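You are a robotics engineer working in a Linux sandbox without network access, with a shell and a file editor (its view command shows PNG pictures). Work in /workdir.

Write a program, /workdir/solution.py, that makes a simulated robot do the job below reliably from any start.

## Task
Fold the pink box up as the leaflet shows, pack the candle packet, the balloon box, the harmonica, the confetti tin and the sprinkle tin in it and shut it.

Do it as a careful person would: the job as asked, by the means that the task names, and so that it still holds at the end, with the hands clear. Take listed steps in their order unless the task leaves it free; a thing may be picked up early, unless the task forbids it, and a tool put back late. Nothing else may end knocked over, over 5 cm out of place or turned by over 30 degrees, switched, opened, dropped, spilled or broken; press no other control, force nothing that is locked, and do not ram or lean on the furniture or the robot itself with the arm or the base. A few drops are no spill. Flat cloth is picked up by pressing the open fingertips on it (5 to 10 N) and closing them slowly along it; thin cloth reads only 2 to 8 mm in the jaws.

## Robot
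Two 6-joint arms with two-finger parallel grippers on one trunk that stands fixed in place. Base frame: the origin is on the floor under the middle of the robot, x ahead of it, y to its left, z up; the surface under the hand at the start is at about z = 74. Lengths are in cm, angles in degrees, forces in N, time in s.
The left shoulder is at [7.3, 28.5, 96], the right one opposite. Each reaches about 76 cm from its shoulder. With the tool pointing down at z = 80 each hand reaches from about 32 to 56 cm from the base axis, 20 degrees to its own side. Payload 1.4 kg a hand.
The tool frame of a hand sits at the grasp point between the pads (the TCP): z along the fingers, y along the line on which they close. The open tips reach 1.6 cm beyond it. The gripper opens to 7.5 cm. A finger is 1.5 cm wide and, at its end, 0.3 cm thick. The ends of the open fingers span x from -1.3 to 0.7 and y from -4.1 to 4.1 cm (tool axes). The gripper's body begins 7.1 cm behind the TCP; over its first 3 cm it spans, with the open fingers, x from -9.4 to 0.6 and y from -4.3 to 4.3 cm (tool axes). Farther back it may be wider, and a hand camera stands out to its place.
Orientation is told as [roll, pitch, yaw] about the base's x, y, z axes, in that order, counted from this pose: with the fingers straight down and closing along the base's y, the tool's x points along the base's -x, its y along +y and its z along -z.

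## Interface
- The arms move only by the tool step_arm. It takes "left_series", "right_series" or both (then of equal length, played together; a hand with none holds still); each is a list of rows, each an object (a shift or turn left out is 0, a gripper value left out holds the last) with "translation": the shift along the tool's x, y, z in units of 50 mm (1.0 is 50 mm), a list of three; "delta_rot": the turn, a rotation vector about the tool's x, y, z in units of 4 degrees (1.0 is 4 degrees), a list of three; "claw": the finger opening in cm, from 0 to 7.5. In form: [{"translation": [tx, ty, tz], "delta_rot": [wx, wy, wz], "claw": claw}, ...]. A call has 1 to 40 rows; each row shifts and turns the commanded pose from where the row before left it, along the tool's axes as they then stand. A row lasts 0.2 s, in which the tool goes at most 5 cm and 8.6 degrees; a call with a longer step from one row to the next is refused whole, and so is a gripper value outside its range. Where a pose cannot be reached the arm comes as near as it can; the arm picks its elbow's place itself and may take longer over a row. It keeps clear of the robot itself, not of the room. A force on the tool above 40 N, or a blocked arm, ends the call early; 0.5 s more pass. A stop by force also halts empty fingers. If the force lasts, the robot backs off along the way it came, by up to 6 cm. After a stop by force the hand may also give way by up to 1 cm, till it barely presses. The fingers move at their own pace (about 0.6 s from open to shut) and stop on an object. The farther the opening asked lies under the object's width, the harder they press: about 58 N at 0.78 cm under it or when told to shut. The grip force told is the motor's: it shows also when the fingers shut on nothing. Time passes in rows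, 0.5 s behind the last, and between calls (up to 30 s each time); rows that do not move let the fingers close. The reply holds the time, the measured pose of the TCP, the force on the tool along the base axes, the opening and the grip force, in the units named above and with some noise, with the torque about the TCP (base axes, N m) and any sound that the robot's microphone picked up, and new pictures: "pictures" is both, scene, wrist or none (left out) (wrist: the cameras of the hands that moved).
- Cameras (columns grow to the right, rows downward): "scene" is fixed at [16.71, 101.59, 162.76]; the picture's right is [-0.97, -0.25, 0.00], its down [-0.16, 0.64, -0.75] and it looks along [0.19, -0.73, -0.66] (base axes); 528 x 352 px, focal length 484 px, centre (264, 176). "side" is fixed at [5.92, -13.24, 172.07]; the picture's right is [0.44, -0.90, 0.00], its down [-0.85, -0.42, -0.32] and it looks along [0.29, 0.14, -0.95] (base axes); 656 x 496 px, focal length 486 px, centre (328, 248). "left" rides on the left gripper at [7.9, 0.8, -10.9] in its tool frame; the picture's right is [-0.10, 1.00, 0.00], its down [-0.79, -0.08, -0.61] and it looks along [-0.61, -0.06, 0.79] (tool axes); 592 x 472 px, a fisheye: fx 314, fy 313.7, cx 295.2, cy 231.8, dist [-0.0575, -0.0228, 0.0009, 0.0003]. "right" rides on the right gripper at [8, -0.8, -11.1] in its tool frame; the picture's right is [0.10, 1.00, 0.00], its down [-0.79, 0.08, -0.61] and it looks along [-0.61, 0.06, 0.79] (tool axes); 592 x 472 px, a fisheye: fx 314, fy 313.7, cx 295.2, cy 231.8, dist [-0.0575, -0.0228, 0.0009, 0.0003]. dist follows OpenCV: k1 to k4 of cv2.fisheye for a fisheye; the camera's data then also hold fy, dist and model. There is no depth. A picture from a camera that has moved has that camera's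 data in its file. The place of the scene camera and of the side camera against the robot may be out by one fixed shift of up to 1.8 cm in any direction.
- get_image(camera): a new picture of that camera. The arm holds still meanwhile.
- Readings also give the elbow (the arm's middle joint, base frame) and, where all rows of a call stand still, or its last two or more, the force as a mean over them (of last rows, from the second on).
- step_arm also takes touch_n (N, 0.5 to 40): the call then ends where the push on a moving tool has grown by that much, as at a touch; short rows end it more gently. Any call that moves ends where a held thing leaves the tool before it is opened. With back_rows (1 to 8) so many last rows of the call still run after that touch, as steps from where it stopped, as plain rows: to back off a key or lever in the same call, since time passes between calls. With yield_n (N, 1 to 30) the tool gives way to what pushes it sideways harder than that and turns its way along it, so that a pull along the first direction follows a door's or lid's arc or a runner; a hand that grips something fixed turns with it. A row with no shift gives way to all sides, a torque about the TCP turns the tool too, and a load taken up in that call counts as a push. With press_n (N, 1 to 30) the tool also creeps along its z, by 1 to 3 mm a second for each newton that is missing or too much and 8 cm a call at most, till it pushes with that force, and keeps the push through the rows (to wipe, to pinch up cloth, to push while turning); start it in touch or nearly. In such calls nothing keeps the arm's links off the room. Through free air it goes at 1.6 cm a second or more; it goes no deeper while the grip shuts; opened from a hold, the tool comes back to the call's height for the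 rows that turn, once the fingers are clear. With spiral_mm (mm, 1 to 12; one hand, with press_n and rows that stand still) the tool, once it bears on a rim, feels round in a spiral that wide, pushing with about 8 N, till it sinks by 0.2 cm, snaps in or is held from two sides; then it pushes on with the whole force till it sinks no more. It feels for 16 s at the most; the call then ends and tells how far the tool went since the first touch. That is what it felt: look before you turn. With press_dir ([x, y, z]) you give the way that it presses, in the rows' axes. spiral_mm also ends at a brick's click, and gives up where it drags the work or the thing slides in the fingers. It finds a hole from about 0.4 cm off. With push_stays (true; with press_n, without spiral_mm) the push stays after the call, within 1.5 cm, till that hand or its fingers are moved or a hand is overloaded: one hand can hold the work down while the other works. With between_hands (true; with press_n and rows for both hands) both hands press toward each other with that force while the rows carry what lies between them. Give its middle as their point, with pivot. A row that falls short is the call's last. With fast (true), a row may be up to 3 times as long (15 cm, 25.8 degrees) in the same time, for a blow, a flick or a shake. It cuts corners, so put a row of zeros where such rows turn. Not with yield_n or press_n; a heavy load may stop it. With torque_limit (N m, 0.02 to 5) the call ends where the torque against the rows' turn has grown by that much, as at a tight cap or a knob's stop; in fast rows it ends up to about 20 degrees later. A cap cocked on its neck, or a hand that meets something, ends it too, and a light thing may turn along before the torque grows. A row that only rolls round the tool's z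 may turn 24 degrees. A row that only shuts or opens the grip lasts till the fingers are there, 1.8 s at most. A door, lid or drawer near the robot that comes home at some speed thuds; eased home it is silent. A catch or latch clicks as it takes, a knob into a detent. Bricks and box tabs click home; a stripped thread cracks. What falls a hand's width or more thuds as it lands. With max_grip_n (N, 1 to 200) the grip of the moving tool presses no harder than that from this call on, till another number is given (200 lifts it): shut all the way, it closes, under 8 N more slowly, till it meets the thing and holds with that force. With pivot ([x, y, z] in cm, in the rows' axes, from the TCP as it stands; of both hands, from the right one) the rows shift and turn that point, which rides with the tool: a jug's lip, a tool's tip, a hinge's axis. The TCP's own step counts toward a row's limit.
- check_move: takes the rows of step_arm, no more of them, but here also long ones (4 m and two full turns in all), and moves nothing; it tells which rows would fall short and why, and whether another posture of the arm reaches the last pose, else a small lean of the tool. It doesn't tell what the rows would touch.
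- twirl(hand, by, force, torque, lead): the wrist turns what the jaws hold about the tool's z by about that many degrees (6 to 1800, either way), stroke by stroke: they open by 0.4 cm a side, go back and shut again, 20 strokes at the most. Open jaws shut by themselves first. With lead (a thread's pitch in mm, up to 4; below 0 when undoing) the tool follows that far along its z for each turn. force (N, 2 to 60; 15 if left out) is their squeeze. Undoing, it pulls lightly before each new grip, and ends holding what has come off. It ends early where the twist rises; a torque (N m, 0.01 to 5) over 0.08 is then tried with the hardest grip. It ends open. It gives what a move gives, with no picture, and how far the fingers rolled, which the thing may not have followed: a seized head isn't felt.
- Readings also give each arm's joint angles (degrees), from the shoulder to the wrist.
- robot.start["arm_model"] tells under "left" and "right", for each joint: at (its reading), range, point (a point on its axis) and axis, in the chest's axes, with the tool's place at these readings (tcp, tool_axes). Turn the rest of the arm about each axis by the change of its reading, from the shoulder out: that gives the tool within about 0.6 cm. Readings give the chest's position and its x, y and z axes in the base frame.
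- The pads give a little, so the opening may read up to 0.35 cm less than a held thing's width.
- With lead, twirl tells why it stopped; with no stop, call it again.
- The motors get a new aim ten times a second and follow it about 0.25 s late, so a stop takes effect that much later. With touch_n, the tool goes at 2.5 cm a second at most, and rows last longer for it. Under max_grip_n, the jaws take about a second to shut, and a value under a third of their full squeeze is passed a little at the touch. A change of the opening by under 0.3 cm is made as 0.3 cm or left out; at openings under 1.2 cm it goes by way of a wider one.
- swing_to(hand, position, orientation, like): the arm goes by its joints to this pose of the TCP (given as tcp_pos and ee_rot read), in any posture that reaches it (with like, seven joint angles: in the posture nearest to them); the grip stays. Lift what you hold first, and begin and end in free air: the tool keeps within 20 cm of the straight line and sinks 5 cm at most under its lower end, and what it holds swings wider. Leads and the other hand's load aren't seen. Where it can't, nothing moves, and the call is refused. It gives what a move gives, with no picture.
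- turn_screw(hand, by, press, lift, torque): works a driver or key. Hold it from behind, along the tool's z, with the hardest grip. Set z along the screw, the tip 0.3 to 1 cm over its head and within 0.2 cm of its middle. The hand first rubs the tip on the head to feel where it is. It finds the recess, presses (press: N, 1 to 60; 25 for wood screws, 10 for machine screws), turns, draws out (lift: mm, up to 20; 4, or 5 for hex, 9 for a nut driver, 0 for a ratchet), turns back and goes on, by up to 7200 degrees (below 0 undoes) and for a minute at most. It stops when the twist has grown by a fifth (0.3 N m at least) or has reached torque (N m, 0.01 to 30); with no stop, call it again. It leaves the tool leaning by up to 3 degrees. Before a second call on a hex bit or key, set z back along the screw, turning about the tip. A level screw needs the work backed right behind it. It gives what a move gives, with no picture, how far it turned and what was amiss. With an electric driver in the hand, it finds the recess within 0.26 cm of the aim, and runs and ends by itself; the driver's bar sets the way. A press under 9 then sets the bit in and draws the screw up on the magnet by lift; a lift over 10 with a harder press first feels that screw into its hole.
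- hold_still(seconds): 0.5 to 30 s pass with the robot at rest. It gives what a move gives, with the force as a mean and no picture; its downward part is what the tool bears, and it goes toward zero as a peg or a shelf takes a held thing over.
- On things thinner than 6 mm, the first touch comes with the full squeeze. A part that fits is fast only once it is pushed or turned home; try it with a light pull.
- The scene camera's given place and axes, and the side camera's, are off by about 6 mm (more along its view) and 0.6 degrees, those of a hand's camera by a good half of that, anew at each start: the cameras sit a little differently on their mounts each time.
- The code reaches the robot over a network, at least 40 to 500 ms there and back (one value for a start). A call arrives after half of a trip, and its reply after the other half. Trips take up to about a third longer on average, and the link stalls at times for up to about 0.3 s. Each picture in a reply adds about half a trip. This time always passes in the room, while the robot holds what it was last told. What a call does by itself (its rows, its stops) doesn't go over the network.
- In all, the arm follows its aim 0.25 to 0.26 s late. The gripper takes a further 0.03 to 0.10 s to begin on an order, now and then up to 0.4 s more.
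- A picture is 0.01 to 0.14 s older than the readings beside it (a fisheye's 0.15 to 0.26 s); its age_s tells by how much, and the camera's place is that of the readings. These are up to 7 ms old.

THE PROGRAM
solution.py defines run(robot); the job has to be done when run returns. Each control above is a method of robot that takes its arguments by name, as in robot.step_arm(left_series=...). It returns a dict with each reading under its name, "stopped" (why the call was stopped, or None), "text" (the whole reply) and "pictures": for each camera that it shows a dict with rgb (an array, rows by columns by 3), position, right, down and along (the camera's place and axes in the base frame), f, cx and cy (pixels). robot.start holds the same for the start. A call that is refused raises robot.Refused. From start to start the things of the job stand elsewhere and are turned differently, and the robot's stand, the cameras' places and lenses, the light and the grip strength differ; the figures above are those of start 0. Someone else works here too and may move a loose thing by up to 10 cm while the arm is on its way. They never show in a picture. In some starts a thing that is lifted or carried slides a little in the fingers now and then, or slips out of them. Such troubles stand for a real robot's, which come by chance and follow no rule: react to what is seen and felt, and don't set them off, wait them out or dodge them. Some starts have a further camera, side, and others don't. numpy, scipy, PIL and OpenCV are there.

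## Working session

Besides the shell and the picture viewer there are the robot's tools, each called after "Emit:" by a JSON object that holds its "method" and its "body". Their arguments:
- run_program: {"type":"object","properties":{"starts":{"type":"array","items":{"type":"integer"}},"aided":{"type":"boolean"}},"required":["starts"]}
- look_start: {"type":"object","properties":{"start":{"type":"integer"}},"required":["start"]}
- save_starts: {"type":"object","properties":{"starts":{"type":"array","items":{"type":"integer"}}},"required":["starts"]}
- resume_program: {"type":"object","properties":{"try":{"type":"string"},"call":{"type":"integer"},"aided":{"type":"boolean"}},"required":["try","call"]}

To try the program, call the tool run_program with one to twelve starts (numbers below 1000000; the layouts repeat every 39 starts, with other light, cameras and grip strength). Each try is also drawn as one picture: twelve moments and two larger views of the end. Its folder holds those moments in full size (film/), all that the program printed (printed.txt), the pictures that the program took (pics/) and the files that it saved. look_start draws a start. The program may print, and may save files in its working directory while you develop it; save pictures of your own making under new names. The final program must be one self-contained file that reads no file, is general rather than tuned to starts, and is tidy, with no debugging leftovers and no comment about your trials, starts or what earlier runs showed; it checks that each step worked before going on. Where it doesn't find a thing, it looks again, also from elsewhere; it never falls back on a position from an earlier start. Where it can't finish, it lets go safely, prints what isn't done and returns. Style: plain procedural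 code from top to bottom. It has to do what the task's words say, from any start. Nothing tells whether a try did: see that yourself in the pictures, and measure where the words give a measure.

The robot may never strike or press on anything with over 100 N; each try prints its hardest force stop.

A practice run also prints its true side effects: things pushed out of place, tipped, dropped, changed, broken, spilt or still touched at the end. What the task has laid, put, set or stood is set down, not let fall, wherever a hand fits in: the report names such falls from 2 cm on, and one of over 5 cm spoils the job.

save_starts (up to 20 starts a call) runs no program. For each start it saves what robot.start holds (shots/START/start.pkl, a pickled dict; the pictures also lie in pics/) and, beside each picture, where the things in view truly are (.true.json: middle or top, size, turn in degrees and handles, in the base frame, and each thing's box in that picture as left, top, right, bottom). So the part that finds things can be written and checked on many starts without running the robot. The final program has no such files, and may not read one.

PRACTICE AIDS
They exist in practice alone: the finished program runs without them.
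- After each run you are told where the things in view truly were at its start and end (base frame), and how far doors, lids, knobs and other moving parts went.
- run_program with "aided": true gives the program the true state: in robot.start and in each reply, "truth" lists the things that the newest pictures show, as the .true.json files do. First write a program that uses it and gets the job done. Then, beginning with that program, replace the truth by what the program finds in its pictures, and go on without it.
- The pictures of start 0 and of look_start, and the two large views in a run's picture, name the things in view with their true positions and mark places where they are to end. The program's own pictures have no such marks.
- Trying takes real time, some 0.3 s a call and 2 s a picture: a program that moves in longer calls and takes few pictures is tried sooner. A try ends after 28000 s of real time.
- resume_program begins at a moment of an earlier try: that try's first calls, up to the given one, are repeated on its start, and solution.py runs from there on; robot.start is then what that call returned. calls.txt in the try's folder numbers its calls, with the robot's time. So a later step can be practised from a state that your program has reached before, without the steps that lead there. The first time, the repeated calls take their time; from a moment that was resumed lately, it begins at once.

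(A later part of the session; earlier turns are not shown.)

```bash
cd /workdir && cat src/6_main.py src/2_model.py
```

```text
# ---------------------------------------------------------------- the job

LEFT_SPOT, MIDDLE_SPOT = 27., 14.


def prepare():
    begin()
    find_blank()
    aside('right')
    survey('left')
    survey('right')
    scan_table(THINGS, 5)
    world['room'] = table_room()
    world['near'], world['far'] = table_edges()


def spot(wish, inward=8., outward=12.):
    """The x nearest to a wish at which the box's middle keeps so far from the table's edge and from the leaflet."""
    return float(max(min(wish, world['far'] - outward), world['near'] + inward))


def raise_sides():
    first = max(('sideL', 'sideR'), key=lambda name: bending_ease(name, best_flip(name)) + 2 * (name == 'sideL'))
    for goal in (27, 53):
        if angle(first) > 25 and bending_ease(first, best_flip(first)) < 16:
            bring(spot(np.clip(world['box'][0, 3], 40, 44), 11, 15), LEFT_SPOT, within=3)
        bend(first, 110, goal)
    if first == 'sideL':
        bend('sideR', 110, 53, (spot(39, 8, 15), LEFT_SPOT))
    else:
        bend('sideL', 110, 53, (spot(42, 11.5), LEFT_SPOT - 3))


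def fold_front_ears():
    for end in 'LR':
        bring(spot(40, 10.5), LEFT_SPOT)
        insist('folding a front ear', lambda: angle('front ear' + end) > 55, lambda: sweep_ear(end))


def crease_hood():
    bend('hood', 114, 45, (spot(40), LEFT_SPOT))


def close_front():
    def action():
        if angle('front') > 12:
            review('left', or_else=[SPRUNG, *FALLEN])
        bring(*place)
        lock_front()

    place = spot(40, 6.5), MIDDLE_SPOT
    bring(*place)
    world['places'].append(world['box'])
    survey('left', VIEWS[1:4])
    survey('right')
    insist('locking the front wall', lambda: world.get('locked'), action)


def crease_lid():
    bend('flap', 104, 53, (spot(40, 7, 13), MIDDLE_SPOT))
    bend('wingR', 160, 87, (spot(39.5, 8, 14), MIDDLE_SPOT))
    bend('wingL', 160, 87, (spot(42, 11.5, 11.5), MIDDLE_SPOT))


def raise_back():
    def ears_in():
        return min(angle('back earL'), angle('back earR')) > 85

    def action():
        if ears_in():
            review('left', 'back')
        bring(spot(40), min(12, 52 - spot(40)), within=1.6)
        aside('left')
        hold_side(-1)
        for end in 'RRRLLL':
            if angle('back ear' + end) <= 85:
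                tuck_ear(end)
        if ears_in() and lid_turn() < 25:
            lift_lid()
        if ears_in():
            stand_lid()
        free_side(-1)

    insist('raising the back wall', lambda: angle('back') > 33, action)


def place_box():
    aside('right')
    bring(spot(40), 2.5, 10)
    aside('left')


def pack_all():
    def all_inside():
        note_things(review('right'), 'right')
        return all(on_floor(T[:3, 3]) for T in world['things'].values())

    def action():
        for name in THINGS:
            pack(name)

    insist('packing the things', all_inside, action)


def shut():
    def action():
        if gap(world['box'], frame(rz(10), [spot(40), 2.5, TABLE]))[0] > 3.5:
            place_box()
        shut_lid()

    insist('shutting the lid', lid_is_shut, action, tries=5)
    for hand in HANDS:
        aside(hand)


STEPS = [prepare, clear_way, raise_sides, fold_front_ears, crease_hood, close_front, crease_lid, raise_back, place_box, pack_all, shut]


def run(the_robot):
    global robot
    robot = the_robot
    try:
        for step in STEPS:
            step()
    except (Trouble, Unfinished) as why:
        recover()
        print(f'Not done: {why}')


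# ---------------------------------------------------------------- the box

THICK = .26
WALL = 3.92


def mirrored(half):
    return half + [(-x, y) for x, y in half[::-1]]


# Each panel of the flat blank: the panel it hangs on, a point and the direction of its crease, its outline.
PANELS = {
    'base': (None, (0, 0), (1, 0), mirrored([(9.65, -6.65), (9.65, 6.65)])),
    'front': ('base', (0, -6.65), (-1, 0), mirrored([(9.75, -6.65), (9.75, -10.57)])),
    'top': ('front', (0, -10.57), (-1, 0), mirrored([(9.35, -10.57), (9.35, -11.24)])),
    'inner': ('top', (0, -11.24), (-1, 0),
              mirrored([(9.34, -11.24), (9.06, -14.92), (7.05, -14.92), (6.85, -15.23), (3.76, -15.23), (3.56, -14.92)])),
    'back': ('base', (0, 6.65), (1, 0), mirrored([(9.59, 6.65), (9.59, 10.57)])),
    'lid': ('back', (0, 10.57), (1, 0), mirrored([(9.2, 10.57), (9.2, 22.89)])),
    'flap': ('lid', (0, 22.89), (1, 0), mirrored([(8.6, 22.89), (7.46, 25.88)]))}
for sx, end in ((-1, 'L'), (1, 'R')):
    for name, parent, point, axis, outline in (
            ('side', 'base', (sx * 9.65, 0), (0, -sx), [(9.65, -6.33), (13.52, -6.33), (13.52, 6.33), (9.65, 6.33)]),
            ('front ear', 'side' + end, (sx * 11.6, -6.33), (-1, 0),
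             [(9.95, -6.33), (9.95, -11.33), (12.35, -11.33), (13.33, -9.36), (13.33, -6.33)]),
            ('back ear', 'side' + end, (sx * 11.6, 6.33), (1, 0),
             [(9.92, 6.33), (13.33, 6.33), (13.33, 8.94), (12.33, 10.94), (9.92, 10.94)]),
            ('wing', 'lid', (sx * 9.22, 17.5), (0, -sx),
             [(9.2, 11.05), (10.3, 11.6), (11.42, 12.94), (12.22, 14.6), (12.22, 21.), (9.2, 22.17)])):
        PANELS[name + end] = (parent, point, axis, [(sx * x, y) for x, y in outline])


LOCKED = {'front': 89, 'top': 90, 'inner': 89, 'sideL': 89, 'sideR': 89, 'front earL': 90, 'front earR': 90}


def angle(name):
    """How far a crease is folded; the hood is the wall top and the inner wall taken as one panel."""
    if name == 'hood':
        _, y, z = polar(.67, angle('top')) + polar(3.71, angle('top') + angle('inner'))
        return atan(z, y)
    return world['angles'].get(name, 0.)


def folded(angles):
    """For each panel the pose that takes it from the flat blank to its place, in the box's frame."""
    poses = {'base': np.eye(4)}
    for name, (parent, point, axis, _) in list(PANELS.items())[1:]:
        pivot = (*point, THICK / 2)
        poses[name] = poses[parent] @ at(turn(np.array([*axis, 0]) * angles.get(name, 0.)), pivot, pivot)
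    return poses


def crease(name, along=0.):
    """Frame of a crease: x along it, y out along the unfolded panel, z toward the inside."""
    parent, point, axis, _ = PANELS['top' if name == 'hood' else name]
    axes = np.c_[[*axis, 0.], [-axis[1], axis[0], 0], [0, 0, 1]]
    return world['box'] @ folded(world['angles'])[parent] @ frame(axes, [*point, THICK / 2]) @ frame(p=[along, 0, 0])


def polar(radius, degrees, off=0.):
    """A point of a crease's cross-section; off is its distance from the outer face of a panel at that angle."""
    return np.array([0, radius * cos(degrees) + off * sin(degrees), radius * sin(degrees) - off * cos(degrees)])


def outline_points(outline, spacing):
    """Points round an outline, anticlockwise, its corners among them."""
    corners = np.array(outline)
    if cv2.contourArea(corners.astype(np.float32), oriented=True) < 0:
        corners = corners[::-1]
    return np.concatenate([np.linspace(a, b, max(1, int(np.linalg.norm(b - a) / spacing)), endpoint=False)
                           for a, b in zip(corners, np.roll(corners, -1, 0))])


def at_height(points, z):
    return np.c_[points, np.full(len(points), z)]


def panel_at(points):
    """The number of the panel at points of the flat blank, or -1."""
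    cells = np.clip(20 * points[:, :2] + 600.5, 0, 1199).astype(int)
    return PLAN[cells[:, 1], cells[:, 0]]


def placed(poses, points, owner):
    """Points of the flat blank, each taken along with its panel."""
    return np.einsum('nij,n...j->n...i', poses[owner, :3], np.insert(points, 3, 1, -1))


def make_strips():
    """The narrow faces all round the panels, and the two slots, cut into short strips: corners, normal and panel of each."""
    strips = []
    for k, (_, _, _, outline) in enumerate(PANELS.values()):
        rim = outline_points(outline, .45)
        for a, b in zip(rim, np.roll(rim, -1, 0)):
            normal = np.array([b[1] - a[1], a[0] - b[0], 0]) / np.linalg.norm(b - a)
            strips.append(([(*a, 0), (*b, 0), (*b, THICK), (*a, THICK)], normal, k))
    for sx in (-1, 1):
        quads = [[(x, -5.75), (x + .365, -5.75), (x + .365, -6.2), (x, -6.2)] for x in np.linspace(3.5, 7.15, 10, endpoint=False)]
        for quad in quads + [np.roll(quads[k], 1, 0) for k in (0, 0, -1, -1)]:
            strips.append((at_height(np.array(quad) * [sx, 1], THICK), (0, 0, 1), 0))
    return map(np.array, zip(*strips))


PLAN = np.full((1200, 1200), -1, np.int16)
for number, panel in enumerate(PANELS.values()):
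    cv2.fillPoly(PLAN, [np.round(20 * np.array(panel[3]) + 600).astype(np.int32)], number)
STRIPS, FACING, OWNER = make_strips()
TUCKED = (FACING[:, 2] > 0) | np.isin(OWNER, [k for k, name in enumerate(PANELS) if name.startswith('front ear')])
CUT = (panel_at(STRIPS.mean(1) + .08 * FACING) < 0) | (FACING[:, 2] > 0)


def card_points(box=None):
    """Points all over the box as it now stands."""
    points = []
    for name, T in folded(world['angles']).items():
        rim = outline_points(PANELS[name][3], 1.2)
        shares = (1, .66, .33) if name == 'lid' else (1,)
        points += [put(T, at_height(rim.mean(0) + s * (rim - rim.mean(0)), THICK)) for s in shares]
    return put(world['box'] if box is None else box, np.concatenate(points))
```

```bash
cd /workdir && sed -n 1,470p src/4_fold.py
```

```text
# ---------------------------------------------------------------- folding with one hand

WIDTH = {'sideL': 3.9, 'sideR': 3.9, 'wingL': 2.88, 'wingR': 2.88, 'flap': 3., 'hood': 4.38}


def tip(flip, y=0.):
    return np.array([-.2, y * flip, 1.6])


def jaws(K, rise, place, flip, y=0., lean=0.):
    """Pose with the jaws across the crease K and a fingertip at a place of its cross-section.

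    The hand stands at the angle rise over the unfolded panel and leans along the crease by lean;
    y picks the fingertip: half the opening, negative for the inner one.
    """
    return K @ at(rx(rise - 90) @ ry(lean) @ rz(90 - 90 * flip) @ DOWN, place, tip(flip, y))


def corner(lean):
    """How much deeper than its middle the lower corner of a leaning fingertip lies."""
    return .85 * sin(abs(lean))


def come(hand, pose, claw, *panels, height=6., or_else=()):
    """Hovers over pose(), which follows the box, looks, and comes down to it."""
    for _ in range(3):
        first = pose()
        hover(hand, first, claw, height)
        look(hand, *panels, or_else=or_else)
        if gap(first, pose())[0] < 2:
            break
    go(hand, shift(pose(), [0, 0, 1]))
    go(hand, pose(), step=.6)


def pin(K, flip, rise, claw, depth, z=.07, force=0., pull=0., step=.9, rows=1, grip=True, **options):
    """Queues a pose of the left hand in which its inner fingertip presses the card at a depth behind the crease."""
    go('left', jaws(K, rise, [0, -depth, z], flip, -claw / 2), push=K[:3, :3] @ [0, -pull, -force], point=tip(flip, -claw / 2),
       claw=claw if grip else None, step=step, rows=rows, **options)


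def pin_force(name):
    """How hard to pin the card; near the shoulder the joints' friction adds much to the force that is read."""
    return np.interp(np.linalg.norm((crease(name)[:3, 3] - shoulder('left'))[:2]), (20, 34), (21, 26))


def prise(name, flip, grip, level):
    """Gets a flat panel's edge off the table: the jaws squeeze it toward the crease and roll."""
    K, claw = crease(name), WIDTH[name] + 2.1
    force, pull = (31, 4) if name == 'flap' else (pin_force(name), 2)
    pin(K, flip, level, claw, 1.3, z=1)
    settle('left')
    pin(K, flip, level, claw, 1.3, step=.5)
    pin(K, flip, level, claw, 1.3, force=force, step=.5, rows=6)
    send()
    pin(K, flip, level, claw - .9, 1., force=force, pull=pull, step=2, grip=False)
    go('left', push=None, claw=0)
    send(rest=4, max_grip_n=grip)
    rise = 122 if name == 'hood' else 114
    while rise > 100 and ease('left', jaws(K, rise, [0, -1, 0], flip, -claw / 2)) < 0:
        rise -= 2
    pin(K, flip, rise, opening('left'), 1., force=force, pull=pull, step=.4, rows=8, grip=False)
    arm['left']['claw'] = opening('left')
    pin(K, flip, rise, claw, 1., z=1.5, step=1)
    pin(K, flip, 90, 7.5, 2.4, z=2.5, step=2)
    send()
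    go('left', rows=1)
    send(max_grip_n=200, rest=0)


def stroke(name, flip, peak):
    """Bends a raised panel further: the inner fingertip pins the card while the outer pad carries the edge round.

    The pad keeps the same spot on the edge all the way, since it would jam in sliding. Returns the angle aimed at.
    """
    K, width, start = crease(name), WIDTH[name], angle(name)
    steep = start > 55 and peak > 115
    over = .9 if steep else width * sin(start)
    lead = .25 if 18 < start and not steep else 0
    depth = 5.2 if steep else min(6.8 - width * cos(start), 3.5 if width < 3.5 else 3.)
    force = pin_force(name)

    def touch(a):
        c = over - lead * min(1, (a - start) / 50)
        _, y, z = polar(width, a) + [0, depth - .3, -.27]
        rise = 90 + atan(z, y) - np.degrees(np.arcsin(min(c / np.hypot(y, z), 1)))
        if a < rise:
            return rise, np.sqrt(max(y * y + z * z - c * c, 0)) - .15
        _, y, z = polar(width - c, a) + [0, depth - .3, 0]
        return 90 + atan(z, y), np.hypot(y, z) - .15

    top = start
    while top < (peak if start > 18 or name == 'hood' else start + min(42, 28 + start)):
        rise, claw = touch(top + 1)
        if rise > 125 or ease('left', jaws(K, rise, [0, -depth, 0], flip, -claw / 2)) < 0:
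            break
        top += 1
    wide = min(7.5, width * cos(start) + depth + .7 + steep)
    pin(K, flip, 88, wide, depth, z=1.5, step=2)
    pin(K, flip, 88, wide, depth, step=.5)
    pin(K, flip, 88, wide, depth, force=force, step=.5, rows=6)
    send()
    if steep:
        pin(K, flip, touch(start)[0], wide, depth, force=force)
    else:
        pin(K, flip, 88, depth - .45 + width * cos(start), depth, force=force, pull=3, step=.5, rows=2)
    for a in np.linspace(start, top, max(3, int((top - start) / 15)) + 1)[1:]:
        load = np.interp(a, (90, 135), (force, 17)) if peak > 115 else force
        pin(K, flip, *touch(a), depth, force=load, pull=np.interp(a, (100, 160), (5 if 'wing' in name else 4, 0)),
            most_sag=15.5 if 'wing' in name else 12.5)
    if top > 150:
        claw = touch(180)[1]
        for rise, z in ((90, .2), (87, .1), (86.5, .05)):
            go('left', jaws(K, rise, [0, -depth, z], flip, -claw / 2), push=[0, 0, -20], point=tip(flip), claw=claw, step=.9, rows=2)
    for a in np.arange(top, 95, -22)[1:]:
        pin(K, flip, *touch(a), depth, force=load)
    pin(K, flip, touch(min(top, 110))[0], 7.5, depth, force=load, rows=4)
    pin(K, flip, 90, 7.5, depth, z=1.5, step=1)
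    pin(K, flip, 90, 7.5, depth, z=2.5, step=2)
    send()
    return top


def bending_ease(name, flip):
    upright, *tilted = (ease('left', jaws(crease(name), rise, [0, y, z], flip))
                        for rise, y, z in ((88, 1.4, 2.5), (106, -1, 0), (120, -1, 0)))
    return min(upright, tilted[0]) + max(tilted[1], 0) / 5


def best_flip(name):
    return max((1, -1), key=lambda flip: bending_ease(name, flip))


def bend(name, peak, goal, place=None):
    """Bends a panel of the flat blank up, stroke by stroke, till it rests at the angle goal; the box is kept near place."""
    if place:
        bring(*place)
    flip, grips = best_flip(name), cycle({'flap': (24, 28, 20), 'hood': (19, 23, 16)}.get(name, (17, 21, 14)))
    levels = cycle((86.5, 86.5, 83, 89.5))
    peaks = cycle(peak + np.array([2, 5, 8, 11]) if name == 'flap' else [peak])

    def ready():
        return jaws(crease(name), 90, [0, -2.4, 2.5], flip, -3.75)

    def done():
        if gap(arm['left']['aim'], ready())[0] > 3.5:
            come('left', ready, 7.5, height=4)
            send()
        look('left', name)
        return angle(name) >= goal

    def action():
        if place and np.linalg.norm(world['box'][:2, 3] - place) > 3:
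            bring(*place)
        elif angle(name) < 4:
            prise(name, flip, next(grips), next(levels))
        else:
            stroke(name, flip, next(peaks) if angle(name) > 33 else min(peak, 114))

    insist(f'folding the {name}', done, action, tries=24)
    lift_off('left', 5)


def carry(name, box):
    """Slides the box to another place, holding it by a raised side; near the shoulder the hand may have to end more upright."""
    rise = min(90, angle(name) + 33)
    claw = min(5.6, 3.9 * sin(max(rise - angle(name), 0)) + 2.6)
    deep = .7 + claw * cos(rise) / sin(rise) / 1.5
    there = box @ inv(world['box']) @ crease(name)

    def grip(flip, off=0., out=deep):
        return jaws(crease(name), rise, polar(out, rise, off), flip)

    def laid(flip, more, off=0., out=deep):
        return jaws(there, rise + more, polar(out, rise + more, off), flip)

    flip, more = choose('left', lambda flip, more: [grip(flip), laid(flip, more)], (0, (90 - rise) / 2))
    come('left', lambda: grip(flip, claw / 2 - .9, 4.5), claw, height=3)
    go('left', grip(flip, claw / 2 - .9), step=1.2)
    go('left', grip(flip, .3), claw=1.6, step=.4)
    go('left', grip(flip), claw=0)
    wait('left', 2)
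    send()
    if not .03 < opening('left') < 1:
        raise Trouble('the side is not between the fingers')
    go('left', laid(flip, more), push=[0, 0, -1], step=2, rows=3)
    wait('left', 2)
    go('left', laid(flip, more, claw / 2 - .9, deep + .2), claw=claw, step=1, rows=3)
    go('left', above('left', laid(flip, more, claw / 2 - .9, 5), 2.5))
    send()
    world['box'] = box
    look('left', name)


def bring(x, y, yaw=0, within=2.):
    """Puts the box at a place unless it is there already; taking hold of a low side shoves it, which is allowed for."""
    box, name = frame(rz(yaw), [x, y, TABLE]), 'sideL' if angle('sideL') > 25 else 'sideR'
    miss = -crease(name)[:3, 1] * np.interp(angle(name), (30, 55), (2.3, 0))

    def action():
        aim = shift(box, -miss)
        carry(name, aim)
        miss[:] = np.clip(world['box'] - aim, -2.5, 2.5)[:3, 3]

    insist('moving the box', lambda: gap(box, world['box'])[0] < within and gap(box, world['box'])[1] < 3 * within, action)


def sweep_ear(end):
    """Swings a front ear in: one fingertip pins the floor near its corner and the other goes round it."""
    sx, name = (-1 if end == 'L' else 1), 'front ear' + end

    def pose(heading, claw, flip, z=0.):
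        out = np.array([sx * cos(heading), -sin(heading), 0])
        K = world['box'] @ frame(np.c_[np.cross(out, [0, 0, 1]), out, [0, 0, 1]], [sx * 7.45, -4.33, .2 + z])
        return jaws(K, 94, [0, 0, 0], flip, -claw / 2)

    flip, _ = choose('left', lambda flip, _: [pose(heading, 4, flip) for heading in (38, 100)], (0,))
    come('left', lambda: pose(38, 7.5, flip), 7.5)
    go('left', push=[0, 0, -25], point=tip(flip, -3.75), step=.5, rows=3)
    send()
    for heading, claw in ((48, 6.), (65, 5.), (85, 3.5), (100, 2.), (100, .8)):
        go('left', pose(heading, claw, flip), push=[0, 0, -25], point=tip(flip, -claw / 2), claw=claw, step=.5)
    send()
    go('left', pose(100, 6, flip), push=[0, 0, -25], point=tip(flip, -3), claw=6, step=.9, rows=3)
    go('left', pose(100, 6, flip, 1), step=1)
    go('left', pose(100, 6, flip, 7))
    send()
    look('left', name)


# ---------------------------------------------------------------- the front wall, with both hands

FALLEN = [{'front': front, 'top': 50, 'inner': inner, 'sideL': 55, 'sideR': 55, 'front earL': 61, 'front earR': 61}
          for front, inner in ((30, 0), (48, 0), (48, 20))]
SPRUNG = {'front': 51, 'top': 42, 'inner': 52, 'sideL': 65, 'sideR': 65, 'front earL': 75, 'front earR': 75}
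FRONT_FLIP, FRONT_LEAN = -1, 30


def swing(hand, K, pose, point, goal, force, skew, stride=18):
    """Pushes a panel round its crease; pose(a) puts the finger on it at angle a, and the push grows while the panel lags."""
    def spoke(T):
        return put(inv(K) @ T, point)[1:]

    grid = np.arange(goal - 160, goal + 40, 5.)
    table = np.degrees(np.unwrap([np.arctan2(*spoke(pose(a))[::-1]) for a in grid]))

    def reached():
        return float(np.interp((atan(*spoke(where(hand))[::-1]) - table[20] + 180) % 360 - 180 + table[20], table, grid))

    now, push = reached(), force / 2
    for k in range(28):
        aim = min(goal, now + (stride if k else stride / 2))
        direction = polar(-push * np.tan(np.radians(skew(now))), np.interp((now + aim) / 2, grid, table), -push)
        go(hand, pose(aim), push=K[:3, :3] @ direction, point=point, step=.6, rows=4)
        send(may_stall=True)
        now = reached()
        if now > goal - 4:
            break
        lag = 1.5 * np.radians(aim - now) * np.hypot(*spoke(where(hand)))
        push = float(np.clip(push + (0 if k else force / 2) + np.clip(lag, -.7, 1.3), 0, 14))
    return now


def anchor():
    """The left hand pins the back of the floor, leaning away from the right one."""
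    def pose():
        return jaws(world['box'] @ frame(rz(180), [1, 3.5, THICK]), 128, [0, 0, .15], -1, 0, 5)

    come('left', pose, 0, or_else=[SPRUNG, *FALLEN] if angle('front') > 12 else [])
    go('left', push=[0, 0, -22], step=.5, rows=3)
    send()


def front_jaws(rise, y, z, claw, side=1):
    """Pose of the right hand with its outer (side 1) or inner fingertip at a place before the front crease."""
    return jaws(crease('front'), rise, np.r_[0, y, z] + polar(corner(FRONT_LEAN), rise), FRONT_FLIP, side * claw / 2, FRONT_LEAN)


def front_step(rise, y, z, pull=0., lift=0., claw=7.5, side=1, **options):
    go('right', front_jaws(rise, y, z, claw, side), push=crease('front')[:3, :3] @ [0, -pull, lift],
       point=tip(FRONT_FLIP, side * claw / 2), claw=claw, step=.6, **options)


def crease_front():
    """The right hand takes the hood and pulls the front wall up by it, so that a finger finds room under the wall."""
    def pose(a, out=0.):
        rise = a + np.interp(a, (0, 75), (52, 22))
        return jaws(crease('front'), rise, polar(WALL, a) + polar(1.1 + corner(FRONT_LEAN) + out, rise), FRONT_FLIP, 0, FRONT_LEAN)

    come('right', lambda: pose(angle('front'), 3.8), 4.5, height=2)
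    go('right', pose(angle('front')), claw=2.6, step=.9)
    settle('right')
    go('right', claw=0)
    wait('right', 3)
    send()
    if not .03 < opening('right') < 1:
        raise Trouble('the hood is not between the fingers')
    peak = swing('right', crease('front'), pose, (0, 0, 1.6), 75, 4, lambda a: 0)
    for a in (55, 35):
        go('right', pose(a), step=.6)
    go('right', claw=5, step=1, rows=3)
    go('right', pose(35, 4.5), claw=7.5)
    world['angles'].update(front=.5 * (peak - 15), top=45)
    if peak < 60:
        raise Trouble('the front wall has not come up')


def hold_front():
    """The right hand's outer finger holds the front wall upright while the inner one pins the floor."""
    come('right', lambda: front_jaws(66, 5, 1.5, 7.5), 7.5, height=5)
    extra = np.zeros(6)
    for rise, y, z, pull, lift, claw in ((66, 4.2, .7, 0, 0, 7.5), (70, 2.3, .7, 0, 0, 7.5), (82, 1.9, 1.1, 3, 1.5, 7.5),
                                         (90, 1., 1.3, 5, 1, 6.4), (91, .05, 1., 6, 0, 5.4), (91, .05, .3, 6, 0, 5.4)):
        front_step(rise, y, z, pull, lift, claw, more=extra)
        send()
        extra = extra + .6 * lack('right')
    front_step(91, -5.35, .13, 6, -17, 5.4, -1, more=extra, rows=4)
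    front_step(91, -5.35, .13, 0, -17, 5.4, -1, rows=2)
    send()
    world['angles'].update({'front': 87, 'sideL': 53, 'sideR': 54, 'front earL': 105, 'front earR': 105})


def stand_near_side(beyond):
    """Stands the near side upright, so that its ear slips under the wall top."""
    def pose(y, z=2.7):
        return jaws(crease('sideL', 4.2), 90, [0, y, z], 1, 0, 45)

    come('left', lambda: pose(1.8), 4.6, height=5, or_else=[{'front': 48, 'front earL': 61, 'front earR': 61}])
    if angle('front') < 70:
        raise Trouble('the front wall has slipped off the finger')
    settle('left')
    go('left', pose(-beyond), claw=3.6, step=.4, push=crease('sideL')[:3, :3] @ [0, -2, 0])
    wait('left', 2)
    go('left', pose(.6, 3), claw=4, step=.6)
    go('left', pose(1., 7))
    send()
    world['angles'].update({'sideL': 75, 'front earL': 95})


def stand_far_side():
    """Stands the far side upright likewise, with one fingertip on the floor."""
    def pose(claw, z=.13):
        return jaws(crease('sideR', -4.2), 92, [0, -4.2, z + corner(32)], -1, -claw / 2, -32)

    def press(claw, pull=0., **options):
        go('left', pose(claw), push=crease('sideR')[:3, :3] @ [0, -pull, -22], point=tip(-1, -claw / 2), claw=claw, **options)

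    come('left', lambda: pose(7.5, 1), 7.5, 'sideL')
    settle('left')
    go('left', pose(7.5), step=.5)
    press(7.5, step=.5, rows=4)
    press(4.3, 3, step=.4)
    send()
    press(7.5, 3, step=.8, rows=3)
    lift_off('left')
    world['angles'].update({'sideR': 78, 'front earR': 94})
    look('left', 'sideR')


def stand_sides():
    for beyond in (1.5, 1.9, 2.3):
        if angle('sideL') < 74.5:
            stand_near_side(beyond)
        stand_far_side()
        if min(angle('sideL'), angle('sideR')) >= 74.5:
            return


def roll_hood():
    """The left fingertip rolls the inner wall over the ears, till the right hand's inner finger can take it."""
    K = crease('front') @ frame(p=[-5.8, -.15, 4.1])

    def pose(a, rise=None, by=(0, 0, 0)):
        place = polar(np.interp(a, (130, 170), (3.3, 2.9)), a) + by
        return jaws(K, rise or np.interp(a, (130, 180, 265), (152, 148, 144)), place, -1, 0, -3) @ frame(rz(12))

    go('left', pose(110, 152, [0, -5, 4]), claw=0, joint=True)
    go('left', pose(118, 152, [0, 0, 1.3]), step=1.5)
    settle('left')
    go('left', pose(125, 152), step=.5)
    send()
    if swing('left', K, pose, tip(-1), 222, 5, lambda a: max(10, 165 - a), stride=16) < 213:
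        raise Trouble('the inner wall has not rolled over')


def squeeze_front():
    """The right hand takes the inner wall over from the left one and closes it on the front wall."""
    go('left', push=None, more=-.45 * arm['left']['sag'], rows=3)
    send()
    for claw in (5.4, 3.2):
        front_step(90, .1, .7, claw=claw, rows=4)
        send()
    go('left', step=1, rows=2)
    go('left', shift(arm['left']['aim'], [0, 0, 4]))
    send()
    pinch_front()


def pinch_front():
    for claw in (2.4, 1.7, 1.2, .9):
        front_step(90, .1, .7, claw=claw, rows=2)
    send()
    go('right', claw=0)
    wait('right', 3)
    send(max_grip_n=45)
    if not .7 < opening('right') < 1.1:
        raise Trouble('the doubled wall is not between the fingers')
    world['angles'].update({**LOCKED, 'top': 72, 'inner': 106})
    world['box'] = world['box'] @ frame(p=[0, put(inv(world['box']) @ where('right'), [0, 0, 1.6])[1] + 6.32, 0])


def regrip_front():
    """Takes hold of a front wall that stands doubled, with its tabs beside their slots."""
    aside('left')
    come('right', lambda: front_jaws(90, 1., .9, 3.6), 3.6)
    front_step(90, .1, .7, claw=3.2, rows=3)
    pinch_front()
    hover('left', ridge_finger(1.5), 0, height=4)


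def ridge_finger(z):
    return jaws(crease('front', -6.5), 150, [0, -.3, WALL + .55 + z], -1, 0, -5)


def catch_tabs():
    """The left fingertip bears on the wall top while the right hand eases its grip, so that the tabs drop into their slots."""
    go('left', ridge_finger(1.5))
    go('left', ridge_finger(1))
    settle('left')
    go('left', ridge_finger(0), step=.3)
    go('left', push=[0, 0, -13], rows=6)
    send(may_stall=True)
    go('right', push=[0, 0, -20], rows=5)
    for grip in (45, 24, 14, 9, 6):
        go('right', push=None, claw=0, rows=2)
        send(max_grip_n=grip)
    go('right', rows=3)
    go('right', claw=1.7, step=1, rows=3)
    go('right', claw=7.5, step=1, rows=5)
    wait('right', 2)
    send(max_grip_n=200)
    lift_off('right', 5.2)
    go('right', shift(arm['right']['aim'], world['box'][:3, :3] @ [0, -9, .5]))
    send()
    lift_off('left', 4)
    send()
    aside('right')


def press_home():
    """Presses the top of the front wall till the tabs click into their slots."""
    def pose(flip, z=0.):
        return jaws(crease('front') @ frame(rz(90), [0, -.45, WALL + .1]), 90, [0, 0, z], flip)

    flip, _ = choose('left', lambda flip, _: [pose(flip)], (0,))
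    come('left', lambda: pose(flip, 1.4), 0, or_else=[SPRUNG])
    if angle('inner') < 80:
        raise Trouble('the tabs have not caught')
    settle('left')
    go('left', pose(flip), step=.3)
    for force in (10, 20, 30):
        go('left', push=[0, 0, -force], rows=4)
    send()
    lift_off('left')
    if 'click' in world['heard']:
        world['angles'].update(LOCKED)
    look('left', or_else=[SPRUNG])
    world['locked'] = 'click' in world['heard'] and angle('inner') > 80
```

```bash
cd /workdir && sed -n 470,700p src/4_fold.py
```

```text
    world['locked'] = 'click' in world['heard'] and angle('inner') > 80


def lock_front():
    """Rolls the front wall over the ears and locks it, going on from wherever an earlier attempt has left it."""
    if angle('inner') < 80:
        world['heard'] = ''
        anchor()
        if angle('front') < 25:
            crease_front()
        hold_front()
        go('left', step=1, rows=2)
        go('left', shift(arm['left']['aim'], world['box'][:3, :3] @ [0, 5, 7]))
        stand_sides()
        roll_hood()
        squeeze_front()
        catch_tabs()
    elif 'click' not in world['heard']:
        regrip_front()
        catch_tabs()
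    press_home()


# ---------------------------------------------------------------- the back wall and the lid

def side_grip(flip, out=0.):
    return jaws(crease('sideR', 1.7 + out), 90, [0, 0, 3.1 + out], flip, 0, 45 if flip < 0 else 37)


def hold_side(flip):
    """The right hand takes the far side near the front and holds the box down; with flip 1 it is clear of the lid's way."""
    come('right', lambda: side_grip(flip, 1.5), 3., height=4)
    settle('right')
    go('right', side_grip(flip), step=.6)
    go('right', claw=0)
    wait('right', 3)
    send()
    if not .03 < opening('right') < 1:
        raise Trouble('the side is not between the fingers')
    go('right', push=[0, 0, -10], rows=3)
    send()


def free_side(flip):
    go('right', rows=3)
    go('right', claw=2.5)
    wait('right', 2)
    go('right', side_grip(flip, 1.8), step=1)
    go('right', shift(side_grip(flip, 3), -5 * world['box'][:3, 1]))
    send()


def tuck_ear(end):
    """Folds a back ear flat against its side, so that it springs back no further than square."""
    sx, name = (-1 if end == 'L' else 1), 'back ear' + end
    start = angle(name) - 38

    def pose(a, flip, lean, z=2.3):
        return jaws(world['box'] @ frame(rz(90), [sx * (9.65 - 2.9 * sin(a)), 6.33 + 2.9 * cos(a), z]), 90, [0, 0, 0], flip, 0, lean)

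    leans = (0, 15, -15) if end == 'L' else (0, 15, 25, 35)
    way = choose('left', lambda *way: [pose(start, *way, 9), pose(start, *way), pose(90, *way), pose(155, *way)], leans)
    come('left', lambda: pose(start, *way), 0)
    settle('left')
    axes = world['box'][:3, :3]
    for a in np.linspace(start, 150, 9)[1:]:
        go('left', pose(a, *way), step=1., push=axes @ [-sx * cos(a), -sin(a), 0])
    go('left', pose(157, *way), push=axes @ [sx * 2.5, 0, 0], rows=2)
    send()
    go('left', pose(140, *way), rows=2)
    go('left', pose(140, *way, 9))
    go('left', claw=7.5, rows=3)
    wait('left', 2)
    world['angles'][name] = 90
    look('left', name)


def lid_pose(total):
    """The lid's pose when it has turned by so much in all: the back wall stands up first."""
    back = min(total, 88)
    return world['box'] @ folded({'back': back, 'lid': total - back})['lid']


def lid_turn():
    return angle('back') + angle('lid')


def lift_lid():
    """Raises back wall and lid by a wing, far enough for a finger to get under them."""
    def pose(total, flip, z=1.1):
        return jaws(lid_pose(total) @ frame(rz(90), [-9.22, 17.5, 0]), 90, [0, 0, z], flip, 0, 35)

    flip, _ = choose('left', lambda flip, _: [pose(total, flip) for total in (0, 30, 56)], (0,))
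    come('left', lambda: pose(lid_turn(), flip), 3)
    settle('left')
    go('left', claw=0)
    wait('left', 4)
    send(max_grip_n=20)
    for total in np.linspace(lid_turn(), 56, 11)[1:]:
        go('left', pose(total, flip), step=1.5, push=lid_pose(total)[:3, 2] * 1.5)
    for total in (49, 42, 35):
        go('left', pose(total, flip), step=1.5)
    go('left', claw=3)
    wait('left', 2)
    go('left', pose(35, flip, 7))
    send(max_grip_n=200)
    world['angles'].update(back=12)
    look('left', 'back')


def lid_finger(total, flip, lean, off=0.):
    """Pose of the left hand with its fingertips on the outside of the lid, near the flap."""
    rise, inward = np.interp(total, (30, 170), (55, 63)), np.interp(total, (100, 140), (2.3, 3))
    place = put(inv(world['box']) @ lid_pose(total), [0, 23, 0]) - polar(inward, max(total, rise + 23), -.3 - off)
    return jaws(world['box'], rise, place, flip, 0, lean)


def push_lid(goal, last):
    """Puts a finger behind the lid and pushes it round to goal. Returns the flip and lean, which serve up to last."""
    way = choose('left', lambda *way: [lid_finger(total, *way) for total in (lid_turn(), goal, last)], (0, 15, -15, 30, -30))
    come('left', lambda: lid_finger(lid_turn(), *way, 2.5), 0)
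    go('left', lid_finger(lid_turn(), *way, 1), step=1.5)
    for total in np.linspace(lid_turn(), goal, int((goal - lid_turn()) / 10) + 2)[1:]:
        go('left', lid_finger(total, *way), push=lid_pose(total)[:3, 2] * 2, step=1.2)
    send()
    return way


def stand_lid():
    """Creases the back wall and the lid, and lets them spring back to where they rest."""
    way = push_lid(115, 115)
    for total in (110, 90, 70, 55):
        go('left', lid_finger(total, *way), step=1.5)
    go('left', lid_finger(55, *way, 3))
    lift_off('left')
    go('left', claw=7.5, rows=3)
    world['angles'].update(back=42, lid=7)
    look('left', 'back')


def horn(rise, flip, depth=.8, by=(0, 0, 0)):
    """Pose and opening of the right hand with its inner finger hooked over the front wall like a shoehorn."""
    claw = (.8 * cos(rise) + .93) / sin(rise) + .2
    return jaws(world['box'] @ frame(rz(180), [0, -5.85, 4.18]), rise, polar(-depth, rise) + by, flip, -claw / 2), claw


def hook_front():
    flip, _ = choose('right', lambda flip, _: [horn(38, flip)[0], horn(68, flip)[0]], (0,))
    come('right', lambda: horn(38, flip, by=(0, 3, 1.5))[0], horn(38, flip)[1], height=3)
    go('right', horn(38, flip, by=(0, .7, .4))[0], step=1)
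    settle('right')
    go('right', horn(38, flip, by=(0, -.3, .3))[0], step=.4)
    send()
    world['box'] = shift(world['box'], .15 * world['box'][:3, 1])
    go('right', horn(38, flip)[0], rows=3)
    send()
    return flip


def shut_lid():
    """The left hand lowers the lid while the right one guides the flap in behind the front wall."""
    def lower(total, down, back=.3, rows=3):
        go('left', shift(lid_finger(total, *way), back * world['box'][:3, 1]), push=[0, 0, -down], step=.8, rows=rows)
        send()

    def guide(rise):
        pose, claw = horn(rise, flip)
        go('right', pose, push=2 * world['box'][:3, 1], point=(0, 0, -2), claw=claw, step=.5, rows=3)
        send()

    def stuck():
        return (where('left') - arm['left']['aim'])[2, 3]

    def reached():
        return 170 + (lid_finger(170, *way) - where('left'))[2, 3] / .163

    hold_side(1)
    way = push_lid(142, 175)
    free_side(1)
    lower(150, 1, 0)
    world['angles'].update(back=86, lid=64)
    flip = hook_front()
    lower(156, 1, 0)
    for rise in (48, 58, 68):
        guide(rise)
    for total in (158, 163, 168, 172, 174, 176, 178, 180):
        lower(total, 2.5)
        if stuck() > (.7 if total < 165 else 2):
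            guide(77)
            lower(total + 2, 2.5)
        elif total == 168:
            guide(68)
        if reached() > 170.5 or stuck() > 2.6:
            break
    last = 180 if reached() > 168 else int(reached()) + 6
    lower(max(last - 6, reached() + 1), 2)
    go('right', horn(60, flip, depth=-.7)[0], claw=2.2, step=.5, rows=4)
    go('right', horn(60, flip, depth=-4)[0])
    send()
    if last == 180:
        lower(180, 3)
        lower(180, 7)
    for total in (180, 177, 172, 165, 155, 135, 115, 95):
        if total <= last:
            lower(total, 0, rows=2)
    go('left', lid_finger(95, *way, 3))
    lift_off('left')
    go('right', claw=7.5)
    lift_off('right', 5)
    world['angles'].update(back=50, lid=45)
    aside('left')


def lid_is_shut():
    """Whether the box has the outline of a shut one, and none of the coloured things shows."""
    states = [{'back': back, 'lid': lid, 'flap': flap}
              for back, lid, flap in ((87, 95, 84), (85, 78, 60), (83, 55, 55), (60, 50, 55), (45, 25, 55))]
    showing = set(find_things(review('right', or_else=states), eye('right'))) - {'harmonica'}
    if lid_turn() < 173 or showing:
        world['angles']['lid'] = min(angle('lid'), 80)
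        look('right', 'back', 'lid')
        return False
    return True
```

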